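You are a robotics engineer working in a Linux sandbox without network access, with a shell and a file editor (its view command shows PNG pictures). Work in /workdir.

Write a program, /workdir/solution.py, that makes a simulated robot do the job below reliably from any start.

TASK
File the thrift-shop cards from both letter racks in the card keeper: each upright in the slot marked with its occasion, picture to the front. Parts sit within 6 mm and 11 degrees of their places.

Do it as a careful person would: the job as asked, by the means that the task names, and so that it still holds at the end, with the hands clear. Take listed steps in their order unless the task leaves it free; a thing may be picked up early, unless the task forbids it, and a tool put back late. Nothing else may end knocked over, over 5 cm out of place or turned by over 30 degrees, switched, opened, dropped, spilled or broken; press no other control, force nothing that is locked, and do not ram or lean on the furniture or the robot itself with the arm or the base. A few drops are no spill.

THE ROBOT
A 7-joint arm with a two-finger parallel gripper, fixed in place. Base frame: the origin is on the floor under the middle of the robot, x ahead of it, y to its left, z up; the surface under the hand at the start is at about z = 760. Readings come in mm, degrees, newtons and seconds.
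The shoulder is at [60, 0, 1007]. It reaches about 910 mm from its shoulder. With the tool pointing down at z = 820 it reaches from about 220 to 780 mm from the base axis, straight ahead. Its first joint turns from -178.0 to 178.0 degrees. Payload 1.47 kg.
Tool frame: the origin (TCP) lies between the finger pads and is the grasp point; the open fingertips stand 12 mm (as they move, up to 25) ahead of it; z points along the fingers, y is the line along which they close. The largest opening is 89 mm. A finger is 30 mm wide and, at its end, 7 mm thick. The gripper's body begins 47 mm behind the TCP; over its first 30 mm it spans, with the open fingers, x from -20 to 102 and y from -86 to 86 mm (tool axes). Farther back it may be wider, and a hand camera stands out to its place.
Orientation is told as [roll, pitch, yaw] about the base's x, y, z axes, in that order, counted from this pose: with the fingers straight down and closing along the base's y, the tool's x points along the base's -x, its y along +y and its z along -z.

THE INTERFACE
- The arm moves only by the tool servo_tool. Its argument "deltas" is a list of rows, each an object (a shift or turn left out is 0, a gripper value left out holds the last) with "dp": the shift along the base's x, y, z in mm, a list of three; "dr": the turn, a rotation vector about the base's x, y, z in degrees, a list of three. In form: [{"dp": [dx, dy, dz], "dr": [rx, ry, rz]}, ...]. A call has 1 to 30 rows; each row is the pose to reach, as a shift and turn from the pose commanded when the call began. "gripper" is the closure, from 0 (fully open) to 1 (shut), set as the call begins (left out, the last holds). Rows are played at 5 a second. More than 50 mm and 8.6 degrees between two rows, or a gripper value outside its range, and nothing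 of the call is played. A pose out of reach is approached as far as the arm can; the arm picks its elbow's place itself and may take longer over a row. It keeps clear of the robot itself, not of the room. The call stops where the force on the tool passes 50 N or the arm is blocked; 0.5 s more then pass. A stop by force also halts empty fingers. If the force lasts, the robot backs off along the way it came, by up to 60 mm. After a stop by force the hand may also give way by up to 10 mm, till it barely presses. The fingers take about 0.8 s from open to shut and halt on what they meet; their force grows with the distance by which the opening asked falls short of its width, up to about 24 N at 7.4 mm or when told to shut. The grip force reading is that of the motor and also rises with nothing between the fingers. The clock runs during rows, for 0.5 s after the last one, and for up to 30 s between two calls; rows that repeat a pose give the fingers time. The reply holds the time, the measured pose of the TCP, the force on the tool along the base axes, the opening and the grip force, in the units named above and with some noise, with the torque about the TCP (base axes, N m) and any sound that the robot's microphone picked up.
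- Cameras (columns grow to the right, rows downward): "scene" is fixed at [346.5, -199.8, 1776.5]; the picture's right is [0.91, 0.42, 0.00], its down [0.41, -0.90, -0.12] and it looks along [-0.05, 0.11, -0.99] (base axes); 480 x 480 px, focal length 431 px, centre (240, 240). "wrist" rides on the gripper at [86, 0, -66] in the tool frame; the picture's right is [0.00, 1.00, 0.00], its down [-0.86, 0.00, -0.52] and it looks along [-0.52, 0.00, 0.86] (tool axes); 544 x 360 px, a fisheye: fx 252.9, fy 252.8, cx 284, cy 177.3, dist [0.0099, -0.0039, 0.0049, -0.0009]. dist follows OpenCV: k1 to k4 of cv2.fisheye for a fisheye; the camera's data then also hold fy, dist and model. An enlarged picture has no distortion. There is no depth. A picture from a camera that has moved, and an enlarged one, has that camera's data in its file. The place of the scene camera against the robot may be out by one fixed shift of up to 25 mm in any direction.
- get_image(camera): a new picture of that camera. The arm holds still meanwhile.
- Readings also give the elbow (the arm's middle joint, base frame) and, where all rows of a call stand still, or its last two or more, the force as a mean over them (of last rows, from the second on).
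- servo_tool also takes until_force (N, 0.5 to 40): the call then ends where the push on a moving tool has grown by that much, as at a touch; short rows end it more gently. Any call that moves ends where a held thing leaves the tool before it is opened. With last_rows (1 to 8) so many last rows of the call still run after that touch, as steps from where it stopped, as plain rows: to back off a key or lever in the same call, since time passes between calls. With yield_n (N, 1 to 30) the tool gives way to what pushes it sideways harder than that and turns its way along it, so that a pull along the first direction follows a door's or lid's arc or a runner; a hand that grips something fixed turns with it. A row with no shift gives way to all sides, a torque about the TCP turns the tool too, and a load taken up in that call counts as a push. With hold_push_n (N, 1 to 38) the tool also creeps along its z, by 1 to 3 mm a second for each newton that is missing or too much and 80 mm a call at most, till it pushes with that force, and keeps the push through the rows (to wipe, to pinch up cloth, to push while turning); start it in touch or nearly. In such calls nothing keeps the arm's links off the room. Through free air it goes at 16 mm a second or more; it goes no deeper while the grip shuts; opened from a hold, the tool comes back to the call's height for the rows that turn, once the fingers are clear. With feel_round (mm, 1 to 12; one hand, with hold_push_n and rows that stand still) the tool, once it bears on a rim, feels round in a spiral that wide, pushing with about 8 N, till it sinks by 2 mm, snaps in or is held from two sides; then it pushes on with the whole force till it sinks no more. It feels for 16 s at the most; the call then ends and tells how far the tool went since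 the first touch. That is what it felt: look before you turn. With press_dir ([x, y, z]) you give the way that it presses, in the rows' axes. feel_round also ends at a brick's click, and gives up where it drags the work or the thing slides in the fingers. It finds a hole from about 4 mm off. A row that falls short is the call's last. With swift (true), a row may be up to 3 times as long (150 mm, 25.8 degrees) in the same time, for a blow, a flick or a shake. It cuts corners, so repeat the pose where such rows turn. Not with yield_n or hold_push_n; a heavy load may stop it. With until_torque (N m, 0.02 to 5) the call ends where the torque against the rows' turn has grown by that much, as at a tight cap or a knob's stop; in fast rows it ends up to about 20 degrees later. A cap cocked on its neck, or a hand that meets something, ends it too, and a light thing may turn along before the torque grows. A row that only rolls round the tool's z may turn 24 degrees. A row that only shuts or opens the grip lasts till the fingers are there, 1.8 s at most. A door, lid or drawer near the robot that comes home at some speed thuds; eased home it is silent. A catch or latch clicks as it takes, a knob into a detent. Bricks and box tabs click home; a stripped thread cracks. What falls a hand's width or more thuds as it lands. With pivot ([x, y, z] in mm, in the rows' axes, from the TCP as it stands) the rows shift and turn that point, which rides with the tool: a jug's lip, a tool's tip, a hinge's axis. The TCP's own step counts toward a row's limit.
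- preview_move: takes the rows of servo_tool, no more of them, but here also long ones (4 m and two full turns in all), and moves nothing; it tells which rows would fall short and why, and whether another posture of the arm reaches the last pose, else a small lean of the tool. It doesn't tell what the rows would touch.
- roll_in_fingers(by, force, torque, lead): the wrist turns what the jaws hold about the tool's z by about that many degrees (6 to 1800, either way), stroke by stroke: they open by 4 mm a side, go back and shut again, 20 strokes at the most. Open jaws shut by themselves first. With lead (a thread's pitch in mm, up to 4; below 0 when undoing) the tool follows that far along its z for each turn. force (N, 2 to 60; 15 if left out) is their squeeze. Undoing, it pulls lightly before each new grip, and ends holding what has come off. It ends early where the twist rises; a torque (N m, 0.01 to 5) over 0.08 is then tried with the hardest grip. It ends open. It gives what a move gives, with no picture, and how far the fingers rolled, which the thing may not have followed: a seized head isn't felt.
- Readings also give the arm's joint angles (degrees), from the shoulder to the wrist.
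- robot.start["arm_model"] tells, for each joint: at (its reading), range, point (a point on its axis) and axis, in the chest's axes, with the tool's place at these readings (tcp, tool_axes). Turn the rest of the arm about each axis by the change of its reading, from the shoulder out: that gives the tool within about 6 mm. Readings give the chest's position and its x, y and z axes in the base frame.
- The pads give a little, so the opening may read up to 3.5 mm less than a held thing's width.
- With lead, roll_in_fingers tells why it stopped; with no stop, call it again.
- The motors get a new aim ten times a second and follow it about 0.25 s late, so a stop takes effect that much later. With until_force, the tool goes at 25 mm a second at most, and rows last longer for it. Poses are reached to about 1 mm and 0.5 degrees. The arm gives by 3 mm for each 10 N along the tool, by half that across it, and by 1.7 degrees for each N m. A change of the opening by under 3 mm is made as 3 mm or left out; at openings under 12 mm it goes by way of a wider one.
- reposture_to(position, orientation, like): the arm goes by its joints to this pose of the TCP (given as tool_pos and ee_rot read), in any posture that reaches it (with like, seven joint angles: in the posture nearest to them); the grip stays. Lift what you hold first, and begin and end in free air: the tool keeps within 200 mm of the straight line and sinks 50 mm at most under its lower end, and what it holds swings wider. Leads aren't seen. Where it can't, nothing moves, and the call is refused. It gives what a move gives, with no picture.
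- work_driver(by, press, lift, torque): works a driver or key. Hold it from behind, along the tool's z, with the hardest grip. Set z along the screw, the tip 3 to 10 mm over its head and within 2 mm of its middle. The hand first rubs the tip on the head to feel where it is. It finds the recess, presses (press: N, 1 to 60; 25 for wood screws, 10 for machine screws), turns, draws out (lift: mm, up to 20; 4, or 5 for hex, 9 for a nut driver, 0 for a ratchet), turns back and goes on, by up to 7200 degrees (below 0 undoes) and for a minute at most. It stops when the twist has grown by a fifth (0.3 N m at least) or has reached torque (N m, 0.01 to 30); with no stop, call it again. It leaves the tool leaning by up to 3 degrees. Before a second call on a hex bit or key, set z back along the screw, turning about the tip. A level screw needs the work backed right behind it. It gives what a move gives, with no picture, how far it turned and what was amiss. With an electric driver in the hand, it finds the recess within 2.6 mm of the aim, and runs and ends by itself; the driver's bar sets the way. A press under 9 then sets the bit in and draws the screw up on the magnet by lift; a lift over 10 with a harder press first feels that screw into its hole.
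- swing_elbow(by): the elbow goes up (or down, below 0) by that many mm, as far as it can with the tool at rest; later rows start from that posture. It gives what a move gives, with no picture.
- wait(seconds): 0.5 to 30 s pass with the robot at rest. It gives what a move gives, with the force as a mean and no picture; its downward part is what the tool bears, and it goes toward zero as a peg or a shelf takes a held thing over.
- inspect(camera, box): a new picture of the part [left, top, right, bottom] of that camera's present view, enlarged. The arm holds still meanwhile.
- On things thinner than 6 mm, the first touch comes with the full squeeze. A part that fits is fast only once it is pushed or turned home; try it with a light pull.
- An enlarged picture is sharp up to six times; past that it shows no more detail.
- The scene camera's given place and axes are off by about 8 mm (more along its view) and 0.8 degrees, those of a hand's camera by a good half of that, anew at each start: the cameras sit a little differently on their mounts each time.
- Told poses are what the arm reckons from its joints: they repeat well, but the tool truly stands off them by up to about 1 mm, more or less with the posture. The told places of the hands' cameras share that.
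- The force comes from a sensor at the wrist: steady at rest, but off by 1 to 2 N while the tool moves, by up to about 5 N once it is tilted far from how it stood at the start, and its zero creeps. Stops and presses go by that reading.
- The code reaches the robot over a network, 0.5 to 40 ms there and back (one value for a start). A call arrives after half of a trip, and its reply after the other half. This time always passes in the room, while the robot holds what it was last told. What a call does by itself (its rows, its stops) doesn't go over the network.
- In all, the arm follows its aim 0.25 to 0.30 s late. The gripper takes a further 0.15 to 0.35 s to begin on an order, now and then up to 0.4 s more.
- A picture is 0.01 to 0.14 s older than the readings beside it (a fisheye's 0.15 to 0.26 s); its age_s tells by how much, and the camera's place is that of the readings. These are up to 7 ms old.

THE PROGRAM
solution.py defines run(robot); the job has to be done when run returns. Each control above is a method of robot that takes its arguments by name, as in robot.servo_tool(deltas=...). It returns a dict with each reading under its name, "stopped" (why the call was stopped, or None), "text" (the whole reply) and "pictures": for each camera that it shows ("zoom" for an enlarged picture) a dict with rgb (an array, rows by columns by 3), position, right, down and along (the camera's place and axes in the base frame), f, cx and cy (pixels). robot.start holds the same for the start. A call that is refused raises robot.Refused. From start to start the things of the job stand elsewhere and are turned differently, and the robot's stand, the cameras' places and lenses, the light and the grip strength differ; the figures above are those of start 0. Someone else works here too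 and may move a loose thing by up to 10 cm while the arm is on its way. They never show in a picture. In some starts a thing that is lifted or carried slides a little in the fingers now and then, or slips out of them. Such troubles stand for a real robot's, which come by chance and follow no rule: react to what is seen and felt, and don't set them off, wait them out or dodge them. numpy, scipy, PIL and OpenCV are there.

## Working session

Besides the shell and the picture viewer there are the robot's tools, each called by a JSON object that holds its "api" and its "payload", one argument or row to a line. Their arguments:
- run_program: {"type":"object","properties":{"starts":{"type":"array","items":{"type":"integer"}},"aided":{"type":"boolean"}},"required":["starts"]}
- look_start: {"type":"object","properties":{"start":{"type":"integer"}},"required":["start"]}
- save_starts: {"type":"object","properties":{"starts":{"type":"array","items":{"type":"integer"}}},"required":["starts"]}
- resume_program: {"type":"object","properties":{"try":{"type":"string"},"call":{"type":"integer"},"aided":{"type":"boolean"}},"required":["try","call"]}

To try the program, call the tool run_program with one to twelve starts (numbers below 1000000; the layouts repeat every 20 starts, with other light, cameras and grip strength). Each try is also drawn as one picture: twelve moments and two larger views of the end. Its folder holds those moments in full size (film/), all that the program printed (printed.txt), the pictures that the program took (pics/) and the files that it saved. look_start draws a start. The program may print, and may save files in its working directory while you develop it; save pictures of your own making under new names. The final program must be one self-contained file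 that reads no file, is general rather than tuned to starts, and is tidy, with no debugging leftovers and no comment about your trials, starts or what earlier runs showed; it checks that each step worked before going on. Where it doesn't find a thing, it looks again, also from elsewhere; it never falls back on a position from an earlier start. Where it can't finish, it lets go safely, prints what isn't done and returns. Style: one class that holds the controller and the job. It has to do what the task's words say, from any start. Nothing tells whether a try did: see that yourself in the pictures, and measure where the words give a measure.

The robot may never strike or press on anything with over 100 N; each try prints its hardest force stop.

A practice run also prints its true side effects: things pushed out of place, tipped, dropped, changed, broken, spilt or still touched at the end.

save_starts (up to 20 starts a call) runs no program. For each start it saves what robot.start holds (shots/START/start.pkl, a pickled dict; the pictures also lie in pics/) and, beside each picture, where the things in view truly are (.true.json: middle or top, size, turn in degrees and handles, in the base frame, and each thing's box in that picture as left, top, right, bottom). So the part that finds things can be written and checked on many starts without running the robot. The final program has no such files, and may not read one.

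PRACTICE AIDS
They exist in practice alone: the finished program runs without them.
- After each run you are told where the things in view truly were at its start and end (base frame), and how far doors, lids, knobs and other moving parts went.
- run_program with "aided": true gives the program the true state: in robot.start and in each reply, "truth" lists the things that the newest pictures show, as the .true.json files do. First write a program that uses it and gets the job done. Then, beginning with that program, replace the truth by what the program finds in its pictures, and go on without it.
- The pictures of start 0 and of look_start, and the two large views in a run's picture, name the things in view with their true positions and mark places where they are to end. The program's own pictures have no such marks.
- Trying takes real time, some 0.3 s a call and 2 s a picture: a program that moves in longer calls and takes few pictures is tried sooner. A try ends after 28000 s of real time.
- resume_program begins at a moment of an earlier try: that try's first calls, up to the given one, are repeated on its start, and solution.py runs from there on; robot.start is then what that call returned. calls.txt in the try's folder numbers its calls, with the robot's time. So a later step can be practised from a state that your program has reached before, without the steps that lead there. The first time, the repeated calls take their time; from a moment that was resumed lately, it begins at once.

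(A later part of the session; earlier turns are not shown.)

```bash
cd /workdir; ls; ls dev; wc -l dev/main.py; cat dev/mk.sh
```

```text
dev
pics
runs
shots
solution.py
start0
summ.py
summ.txt
aided.py
base.py
bias.py
built.py
cal.py
drop.py
e19.py
e20.py
e21.py
e22.py
edit.py
exp1.py
faces.py
faces0.pkl
faces0.py
faces1.py
faces2.py
geo.py
knock.py
labels.pkl
labels.py
leans.py
main.py
main_v1.py
main_v2.py
mk.sh
mktables.py
mont.py
mv.sh
off.py
plan.py
rec.sh
sf.py
show.py
stray.py
stray2.py
strays.pkl
sum.py
t47.py
t48.py
t49.py
tables.py
tcal.py
tf2.py
tfall.py
tguess.py
thold.py
thold2.py
tp.py
tq.py
tr.py
track.py
vex.py
watch.py
wrap.py
1281 dev/main.py
#!/bin/bash
# mk.sh [final]
cd /workdir
python3 - <<'P'
s=open('dev/main.py').read().replace('#TABLES#\n',open('dev/tables.py').read())
open('dev/built.py','w').write(s)
P
if [ "$1" = final ]; then cp dev/built.py solution.py; else cat dev/built.py dev/wrap.py > solution.py; fi
```

```bash
cd /workdir; sed -n 1,430p dev/main.py
```

```text
"""Files the greeting cards from the letter racks in the card keeper.

The wrist camera is first calibrated on the red arrows of the keeper's labels.
Cards are found by their white edges and named by their faces. Each is pinched
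at the top, drawn straight out of its rack and lowered into its slot. A card
that slips is found by its outline and taken up again; where it can't be held
by its top, it is stood on a corner in a free slot and gripped anew.

Poses are 4 x 4 matrices in mm. The axes of a card, a slot or the keeper point
to the back, to the left and up; a card's origin is the middle of its foot.
"""
import contextlib
import itertools

import cv2
import numpy as np
from scipy.optimize import least_squares, linear_sum_assignment
from scipy.spatial.transform import Rotation

CARD_WIDTH, CARD_HEIGHT = 89.0, 127.0
MIDDLE = np.array([0, 0, CARD_HEIGHT / 2])
CORNERS = MIDDLE + np.array([(0, -1, -1), (0, 1, -1), (0, 1, 1), (0, -1, 1)]) * (0, CARD_WIDTH / 2, CARD_HEIGHT / 2)
RIM = np.linspace(CORNERS, np.roll(CORNERS, -1, 0), 14, axis=1)[:, 1:-1]
SHEET = np.linspace(np.linspace(CORNERS[0], CORNERS[1], 23), np.linspace(CORNERS[3], CORNERS[2], 23), 33).reshape(-1, 3)
FACE = np.array([[(0, left, up) for left in np.arange(-39, 40, 1.5)] for up in np.arange(21, 124, 1.5)])
BACK_MARK = np.linalg.norm(FACE - (0, 0, 28), axis=2) < 5   # where a card's blank back has the maker's mark
TITLE_WIDTH, TITLE_HEIGHT, TITLE_DROP = 80, 12, 15   # a title's box; its middle under the top edge
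RACK_TOPS = 132.0 + 6.0 * np.arange(6)   # top edges of racked cards, over the table
RACK_PITCH = 30.0
RACK_SEARCH = 190                        # how far about a place a rack is looked for
RACK_PLACES = ((-40, 280), (0, 330), (-60, 420), (120, 300))   # where to look, behind and beside the keeper
RACK_LEAN = 12.0                         # how far a racked card's top leans back
KNOCKED_LEAN, KNOCKED_ANGLE = -19.0, -9.0   # that of a card knocked forward, in mm and degrees
RACK_DEPTH = 22.0                        # how deep a card stands in a rack's slot

TABLE_Z = 760.0
KEEPER_HEIGHT = 32.3                     # the labels over the table
KEEPER_DEPTH = 24.3                      # the labels over a slot's floor
SLOT_LENGTH = 96.0
SLOTS = np.array([[30.0 * row - 75, 52.5 * side, -KEEPER_DEPTH] for side in (1, -1) for row in range(6)])
ARROWS = np.array([[back, np.sign(left) * 106.3, 0] for back, left, _ in SLOTS])
OUTLINE = np.array([[back, left, 0] for back in (-93, 93) for left in (-158, 158)], float)
STANCES = (0, 25, 45, 60, 72, 108, 120, 135, 155, 180)   # turns in its plane at which a card stands in a slot

FULL_OPENING, PICK_OPENING, RELEASE_OPENING, NUDGE_OPENING = 89.0, 18.0, 13.0, 8.0
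PAD_SIDE, FINGER_TIP = 14.0, 22.5        # tool x of a pad's side, tool z of a finger's end
GRIP_DEPTH = 11.0                        # the TCP under a card's top edge
GRIPS = ((0, 0), (22, 0), (22, 8), (22, 15), (25, 20))   # mm off the middle, degrees of slant
SURE_MERIT = 5.0                         # a grasp of a fallen card with room and area to spare
DRAW = 45.0                              # the straight pull that frees a card
CARRY_HEIGHT = RACK_TOPS[-1] + 22        # a carried card's foot over the table
SWING_HEIGHT = CARRY_HEIGHT + 140        # the TCP over the table where a held card can turn freely
REACH = 632.0                            # shoulder to wrist, with a margin
MOST_LEAN = 25                           # degrees that the tool may lean to gain reach
WIDE_VIEWS = ((110, 0), (0, 90), (0, 0), (0, -90), (-70, -70), (-130, 0), (-70, 70))   # behind and beside a place
CLOSE_VIEWS = ((150, 0), (60, 70), (0, -70), (-80, 60), (-150, 0))
TOOL_DOWN = np.diag([-1.0, 1.0, -1.0])
# The hand as prisms open to the back: least x, most x, half width, its growth with the opening, most z.
FINGERS = ((-15, 15, 6.5, 0.5, FINGER_TIP), (-15, 15, 12.5, 0.5, 12), (-15, 15, 19, 0.5, -20))
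BODY = ((-8, 8, 38, 0.5, -33), (-8, 8, 53, 0.5, -41), (-30, 30, 53, 0, -46), (-60, 42, 55, 0, -76),
        (0, 108, 22, 0, -52), (-90, 90, 90, 0, -195))

#TABLES#


class CardFiler:
    """The robot's controller and the job."""

    def __init__(self, robot):
        self.robot = robot
        self.reading = robot.start
        self.aim = self.tool()
        self.shoulder = np.add(robot.start["chest position"], robot.start["arm_model"]["point"][1])
        self.lens = robot.start["pictures"]["wrist"]
        self.mount = np.linalg.inv(self.tool()) @ self.told_pose(self.lens)
        self.mount_error = np.eye(4)
        self.keeper = None
        self.slot_of = {}
        self.racks = {}      # for each side, the seats of its rack's slots
        self.racked = {}     # for each side, the seats that still hold a card
        self.faces = {}
        self.filed = set()
        self.parked = {}     # where a card was stood to be gripped anew
        self.disturbed = False   # whether a filed card may have been touched since it was checked
        self.random = np.random.default_rng(0)

    # ---------------------------------------------------------------- geometry

    @staticmethod
    def pose(position=(0, 0, 0), turn=(0, 0, 0)):
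        """A pose from a position and a rotation vector in degrees."""
        matrix = np.eye(4)
        matrix[:3, :3] = Rotation.from_rotvec(turn, degrees=True).as_matrix()
        matrix[:3, 3] = position
        return matrix

    @staticmethod
    def apply(pose, points):
        return np.asarray(points, float) @ pose[:3, :3].T + pose[:3, 3]

    @staticmethod
    def spread(poses, points):
        """The points at each of many poses."""
        return np.einsum("nij,...j->n...i", poses[:, :3], np.insert(points, 3, 1, axis=-1))

    @staticmethod
    def unit(vectors):
        return vectors / (np.linalg.norm(vectors, axis=-1, keepdims=True) + 1e-9)

    @staticmethod
    def heading(pose):
        return np.degrees(np.arctan2(pose[1, 0], pose[0, 0]))

    def raised(self, pose, by):
        return self.pose((0, 0, by)) @ pose

    def turned(self, pose, pivot, turn):
        return self.pose(pivot, turn) @ self.pose(-np.asarray(pivot)) @ pose

    def bearing(self, pose):
        """The direction from the shoulder to a pose, in degrees."""
        x, y, _ = pose[:3, 3] - self.shoulder
        return np.degrees(np.arctan2(y, x))

    def stretch(self, tool):
        """How far the wrist is from the shoulder at this pose of the tool."""
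        flange = self.apply(tool, (0, 0, -247)) - self.shoulder
        along = flange @ tool[:3, 2]
        return np.hypot(along, np.sqrt(max(flange @ flange - along ** 2, 0)) - 76)

    def pulled_in(self, tool, reach):
        """The pose, shifted toward the robot as far as the reach needs."""
        inward = self.pose(self.unit((self.shoulder - tool[:3, 3]) * (1, 1, 0)))
        for _ in range(500):
            if self.stretch(tool) <= reach:
                break
            tool = inward @ tool
        return tool

    def within_reach(self, tool, pivot, reach=REACH):
        """The pose, leant toward the robot about the pivot as far as the reach needs."""
        x, y, _ = pivot - self.shoulder
        axis = np.array([y, -x, 0]) / np.hypot(x, y)
        for lean in range(MOST_LEAN + 1):
            leant = self.turned(tool, pivot, axis * lean)
            if self.stretch(leant) <= reach:
                break
        return self.pulled_in(leant, reach)

    def grip_pose(self, side, offset=0, slant=0):
        """The tool in a card's axes, with the camera on its left (1) or right (-1)."""
        upright = self.pose((0, side * offset, CARD_HEIGHT - GRIP_DEPTH), (-side * slant, 0, 0))
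        upright[:3, :3] = upright[:3, :3] @ [[0, side, 0], [side, 0, 0], [0, 0, -1]]
        return upright

    def at_height(self, pose, over_table):
        return self.raised(pose, self.keeper[2, 3] - KEEPER_HEIGHT + over_table - pose[2, 3])

    # ------------------------------------------------------------------ motion

    def tool(self):
        matrix = self.pose(self.reading["tool_pos"])
        matrix[:3, :3] = Rotation.from_euler("xyz", self.reading["ee_rot"], degrees=True).as_matrix() @ TOOL_DOWN
        return matrix

    def path(self, target, step):
        """Poses from the present aim to the target, turning the way the last joint allows."""
        start = self.aim
        spin = (self.heading(target) - self.heading(start) + 180) % 360 - 180
        swing = (self.bearing(target) - self.bearing(start) + 180) % 360 - 180
        joint = self.reading["joint angles"][6] + swing - spin
        if abs(joint) > 180:
            spin += 360 * np.sign(joint)
        rest = start[:3, :3].T @ self.pose(turn=(0, 0, -spin))[:3, :3] @ target[:3, :3]
        rest = Rotation.from_matrix(rest).as_rotvec(degrees=True)
        shift = target[:3, 3] - start[:3, 3]
        count = int(np.ceil(max(np.linalg.norm(shift) / step, (abs(spin) + np.linalg.norm(rest)) / 8, 1)))
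        reach, poses = max(REACH, self.stretch(start), self.stretch(target)) + 2, []
        for share in np.arange(1, count + 1) / count:
            pose = self.pose(turn=(0, 0, spin * share)) @ start @ self.pose(turn=rest * share)
            pose[:3, 3] = start[:3, 3] + shift * share
            poses.append(self.pulled_in(pose, reach))
        return poses

    def rows(self, poses):
        """Poses as shifts and turns from the present aim; a turn may grow past half a round."""
        rows, turn = [], np.zeros(3)
        for pose in poses:
            short = Rotation.from_matrix(pose[:3, :3] @ self.aim[:3, :3].T).as_rotvec(degrees=True)
            turn = min((short, short - 360 * self.unit(short)), key=lambda way: np.linalg.norm(way - turn))
            rows.append({"dp": (pose[:3, 3] - self.aim[:3, 3]).tolist(), "dr": turn.tolist()})
        return rows

    def play(self, poses, **options):
        """Plays poses as rows; tells whether nothing stopped them."""
        for first in range(0, len(poses), 22):
            chunk = poses[first:first + 22]
            self.reading = self.robot.servo_tool(deltas=self.rows(chunk), **options)
            self.aim = chunk[-1]
            if self.reading["stopped"] or self.distance(self.aim) > 8:
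                self.aim = self.tool()
                return False
        return True

    def distance(self, pose):
        """How far the tool is from a pose, at the TCP or at a held card's foot."""
        points = [(0, 0, 0), (CARD_WIDTH / 2, 0, CARD_HEIGHT)]
        return np.linalg.norm(self.apply(pose, points) - self.apply(self.tool(), points), axis=1).max()

    def move(self, target, step=40, **options):
        """Goes straight to a pose and comes to rest; tells whether it got there."""
        for _ in range(3):
            if self.play(self.path(target, step) + [target] * 2, **options):
                if self.distance(target) < 1.5:
                    return True
                self.aim = self.tool()
            elif any(cause in (self.reading["stopped"] or "") for cause in ("force", "left the tool", "outside")):
                return False
            step = min(step, 15)
        return self.distance(target) < 4

    def travel(self, target, **options):
        """Takes the empty hand to a pose, passing over the cards."""
        if np.linalg.norm(target[:2, 3] - self.aim[:2, 3]) > 90:
            for end in (self.aim, target):
                rise = TABLE_Z + RACK_TOPS[-1] + 60 - end[2, 3]
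                if rise > 0:
                    above = self.raised(end, rise)
                    self.move(self.within_reach(above, self.apply(above, (0, 0, FINGER_TIP))))
        return self.move(target, **options)

    def above(self, tool):
        """The pose over this one at which the hand and a card in it can turn freely."""
        high = self.at_height(tool, SWING_HEIGHT)
        return self.within_reach(high, high[:3, 3], REACH - 30)

    def reaches(self, *poses):
        """Tells whether the arm can come down from above through these poses."""
        way = self.path(self.above(poses[0]), 40)[::-3][::-1]
        return "would fall short" not in self.robot.preview_move(deltas=self.rows([*way, *poses]))

    def camera_side(self):
        """The side of the cards on which the camera comes with the least turn of the wrist."""
        return 1 if self.reading["joint angles"][6] < 0 else -1

    def untwist(self, target):
        """Takes the raised, empty hand to a high pose by the joints if the arm has become twisted."""
        if max(map(abs, self.reading["joint angles"][2:5:2])) < 45:
            return
        angles = Rotation.from_matrix(target[:3, :3] @ TOOL_DOWN).as_euler("xyz", degrees=True)
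        plain = [self.bearing(target), 10, 0, 85, 0, 85, -90 * self.camera_side()]
        with contextlib.suppress(self.robot.Refused):
            self.reading = self.robot.reposture_to(position=target[:3, 3].tolist(), orientation=angles.tolist(),
                                                   like=[float(angle) for angle in plain])
            self.aim = target

    def set_opening(self, opening):
        self.play([self.aim] * 4, gripper=1 - opening / FULL_OPENING)

    def holding(self):
        return 0.25 < self.reading["opening"] < 3

    # ----------------------------------------------------------------- pictures

    @staticmethod
    def told_pose(picture):
        matrix = np.eye(4)
        axes = np.stack([picture["right"], picture["down"], picture["along"]], 1)
        matrix[:3, :3] = Rotation.from_matrix(axes).as_matrix()
        matrix[:3, 3] = picture["position"]
        return matrix

    def view(self, picture, error):
        """A picture with its camera's pose and with maps of its whiteness, unlikeness to wood and slopes."""
        rgb = np.asarray(picture["rgb"], np.float32)
        level = np.log(cv2.GaussianBlur(rgb, (0, 0), 0.6) + 10)
        dy, dx = np.gradient(level, axis=(0, 1))
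        slopes = cv2.GaussianBlur(np.dstack([(dx * dx).sum(2), (dx * dy).sum(2), (dy * dy).sum(2)]), (0, 0), 0.8)
        told = self.told_pose(picture)
        return dict(picture, rgb=rgb, level=level, white=level.min(2), cool=level[..., 2] - level[..., 0],
                    slopes=slopes, told=told, pose=told @ error)

    @staticmethod
    def project(view, points):
        local = (np.asarray(points, float) - view["pose"][:3, 3]) @ view["pose"][:3, :3]
        x, y, z = np.moveaxis(local, -1, 0)
        if view.get("model") == "fisheye":
            radius = np.maximum(np.hypot(x, y), 1e-9)
            angle = np.arctan2(radius, z)
            scale = angle * np.polyval([*view["dist"][::-1], 1], angle ** 2) / radius
        else:
            scale = 1 / np.maximum(z, 1e-3)
        return np.stack([view["cx"] + view["f"] * x * scale, view["cy"] + view.get("fy", view["f"]) * y * scale], -1)

    @staticmethod
    def sample(image, pixels):
        """The image at an array of pixel places; its border lasts outward."""
        count, depth = pixels.size // 2, image.shape[2:]
        grid = np.resize(np.clip(pixels, -9, 9999).astype(np.float32) - 0.5, (count // 1000 + 1, 1000, 2))
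        values = cv2.remap(image, grid, None, cv2.INTER_LINEAR, borderMode=cv2.BORDER_REPLICATE)
        return values.reshape(-1, *depth)[:count].reshape(*pixels.shape[:-1], *depth)

    def flatten(self, view, frame, rows, columns, channel="rgb"):
        """The plane z = 0 of a frame as seen in a view: rows along its x, columns along its y."""
        grid = np.stack(np.broadcast_arrays(rows[:, None], columns[None, :], 0), -1)
        return self.sample(view[channel], self.project(view, self.apply(frame, grid)))

    def look(self, points, margin=12):
        """An enlarged wrist picture of these points."""
        pixels = self.project(dict(self.lens, pose=self.tool() @ self.mount @ self.mount_error), points)
        size = np.array(self.lens["rgb"].shape[1::-1])
        low = np.clip(pixels.min(0) - margin, 0, size - 40)
        high = np.clip(pixels.max(0) + margin, low + 40, size)
        reply = self.robot.inspect(camera="wrist", box=[int(edge) for edge in (*low, *high)])
        return self.view(reply["pictures"]["zoom"], self.mount_error)

    def overlook(self, frame, yaw, height, tilt=0):
        """A tool pose from which the camera, above a frame's origin, has that in clear view."""
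        tool = self.pose((0, 0, height), (0, 0, yaw))
        tool[:3, :3] = tool[:3, :3] @ TOOL_DOWN
        tool = tool @ self.pose((0.27 * (height + 66) - 86, 0, 0))
        tool = frame @ self.turned(tool, np.zeros(3), tool[:3, 1] * tilt)
        return self.within_reach(tool, self.apply(tool, (0, 0, FINGER_TIP)))

    # ------------------------------------------------------------------- keeper

    def match_keeper(self, view, centre, headings, span, cell):
        """The best fit of a pale-ended, slotted wooden block: its score and pose."""
        back, left = np.meshgrid(np.arange(-90, 91, cell), np.arange(-156, 157, cell), indexing="ij")
        wood = (abs(left) < 103).astype(np.float32)
        slot = wood * np.exp(-(((back + 90) % 30 - 15) / 3.5) ** 2) * (abs(left) > 5)
        light = (1 - 0.3 * wood - 0.4 * slot).astype(np.float32)
        axis = np.arange(-span, span + 1, cell, dtype=float)
        best = (-1, None)
        for heading in headings:
            frame = self.pose(centre, (0, 0, heading))
            flat = self.flatten(view, frame, axis, axis)
            total = flat.sum(2) + 30
            score = (cv2.matchTemplate(total, light, cv2.TM_CCOEFF_NORMED)
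                     + cv2.matchTemplate((flat[..., 0] - flat[..., 2]) / total, wood, cv2.TM_CCOEFF_NORMED)) / 2
            _, top, _, (column, row) = cv2.minMaxLoc(score)
            if top > best[0]:
                best = (top, frame @ self.pose((axis[row] + 90, axis[column] + 156, 0)))
        return best

    def find_arrows(self, view, keeper, which):
        """Those of the labels' red arrows that show near their places: indices and pixels."""
        axis = np.arange(-11, 11.1, 0.25)
        found, pixels = [], []
        for index in which:
            frame = keeper @ self.pose(ARROWS[index])
            patch = self.flatten(view, frame, axis, axis)
            paper = patch[patch[..., 2] >= np.percentile(patch[..., 2], 75)].mean(0)
            red = (patch / (paper + 1)) @ np.float32([1, -2, 1])
            _, peak, _, (column, row) = cv2.minMaxLoc(cv2.GaussianBlur(red, (0, 0), 4))
            near = np.hypot(axis[:, None] - axis[row], axis[None, :] - axis[column]) < 5
            weight = np.clip(red - 0.4 * peak, 0, None) * near
            if peak > 0.15 and 8 < np.count_nonzero(weight) / 16 < 45 and max(abs(axis[[row, column]])) < 8.5:
                middle = np.array([weight.sum(1) @ axis, weight.sum(0) @ axis, 0]) / weight.sum()
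                found.append(index)
                pixels.append(self.project(view, self.apply(frame, middle)))
        return found, np.reshape(pixels, (-1, 2))

    def sight_keeper(self, guess, yaw, height, tilt=0, shift=0):
        """Looks at the keeper from above: the view, the keeper's seeming pose and its arrows."""
        self.travel(self.overlook(guess @ self.pose((shift, 0, 0)), yaw, height, tilt))
        view = self.look(self.apply(guess, OUTLINE), margin=25)
        _, seen = self.match_keeper(view, guess[:3, 3], self.heading(guess) + np.arange(-6, 6.1, 1.5), 220, 2)
        return (view, seen, *self.find_arrows(view, seen, range(len(ARROWS))))

    def keeper_guesses(self):
        """Likely poses of the keeper, from the fixed camera and from ever new places of the hand."""
        pictures = self.robot.start["pictures"]
        for bearing in (None, 0, 45, -45, 90):
            if bearing is not None:
                spot = self.pose(turn=(0, 0, bearing)) @ self.pose((450, 0, TABLE_Z))
                self.travel(self.overlook(spot, 180, 360))
                pictures = {name: self.robot.get_image(camera=name)["pictures"][name] for name in pictures}
            matches = [self.match_keeper(self.view(picture, np.eye(4)), (400, 100, TABLE_Z + KEEPER_HEIGHT),
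                                         np.arange(-90, 90, 4.5), 750, 3) for picture in pictures.values()]
            for score, pose in sorted(matches, key=lambda match: -match[0]):
                if score > 0.45:
                    facing = np.cos(np.radians(self.heading(pose) - self.bearing(pose))) > 0
                    yield pose if facing else pose @ self.pose(turn=(0, 0, 180))

    def calibrate(self, guess, sights):
        """Fits the keeper's pose and the camera's true mount to the arrows; tells whether they fit."""
        def poses(values):
            return self.pose(values[:3], values[3:6]), guess @ self.pose(values[6:9], (0, 0, values[9]))

        def misfit(values):
            error, keeper = poses(values)
            arrows = [(self.project(dict(view, pose=view["told"] @ error), self.apply(keeper, ARROWS[found]))
                       - pixels).ravel() for view, _, found, pixels in sights]
            return np.concatenate([*arrows, np.full(16, keeper[2, 3] - KEEPER_HEIGHT - TABLE_Z)])

        fit = least_squares(misfit, np.zeros(10), loss="soft_l1", f_scale=0.5)
        if np.median(abs(fit.fun)) > 1:
            return False
        self.mount_error, self.keeper = poses(fit.x)
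        return True

    def label_print(self, view, index):
        """How much ink lies along a label's word, from its first letter to its last."""
        back, left, _ = ARROWS[index]
        frame = self.keeper @ self.pose((back, np.sign(left) * 131.5, 0), (0, 0, 180))
        view = dict(view, pose=view["told"] @ self.mount_error)
        grey = self.flatten(view, frame, np.arange(-9, 9, 0.25), np.arange(-22.5, 22.5, 0.25))[..., 1]
        paper = np.maximum(cv2.blur(cv2.dilate(grey, np.ones((25, 25))), (25, 25)), 1)
        ink = np.clip(0.85 - grey / paper, 0, None)
        rows = np.nonzero(ink.mean(1) >= 0.25 * ink.mean(1).max())[0]
        word = cv2.resize(ink[rows[0]:rows[-1] + 1], (LABEL_SIZE[1], LABEL_SIZE[0]), interpolation=cv2.INTER_AREA)
        return word / max(word.max(), 1e-6)

    @staticmethod
    def decode(digits, shape):
        return np.array([int(digit, 16) for digit in digits], float).reshape(shape) / 15

    @staticmethod
    def likeness(one, other):
        one, other = one - one.mean(), other - other.mean()
        return (one * other).sum() / (np.linalg.norm(one) * np.linalg.norm(other) + 1e-9)

    def read_labels(self, views):
        """Gives each occasion the slot whose label names it; tells whether all could be read."""
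        names = list(LABELS)
        prints = [[self.label_print(view, index) for view in views] for index in range(len(SLOTS))]
        scores = np.array([[max(self.likeness(seen, self.decode(LABELS[name], LABEL_SIZE)) for seen in label)
                            for label in prints] for name in names])
        rows, slots = linear_sum_assignment(-scores)
```

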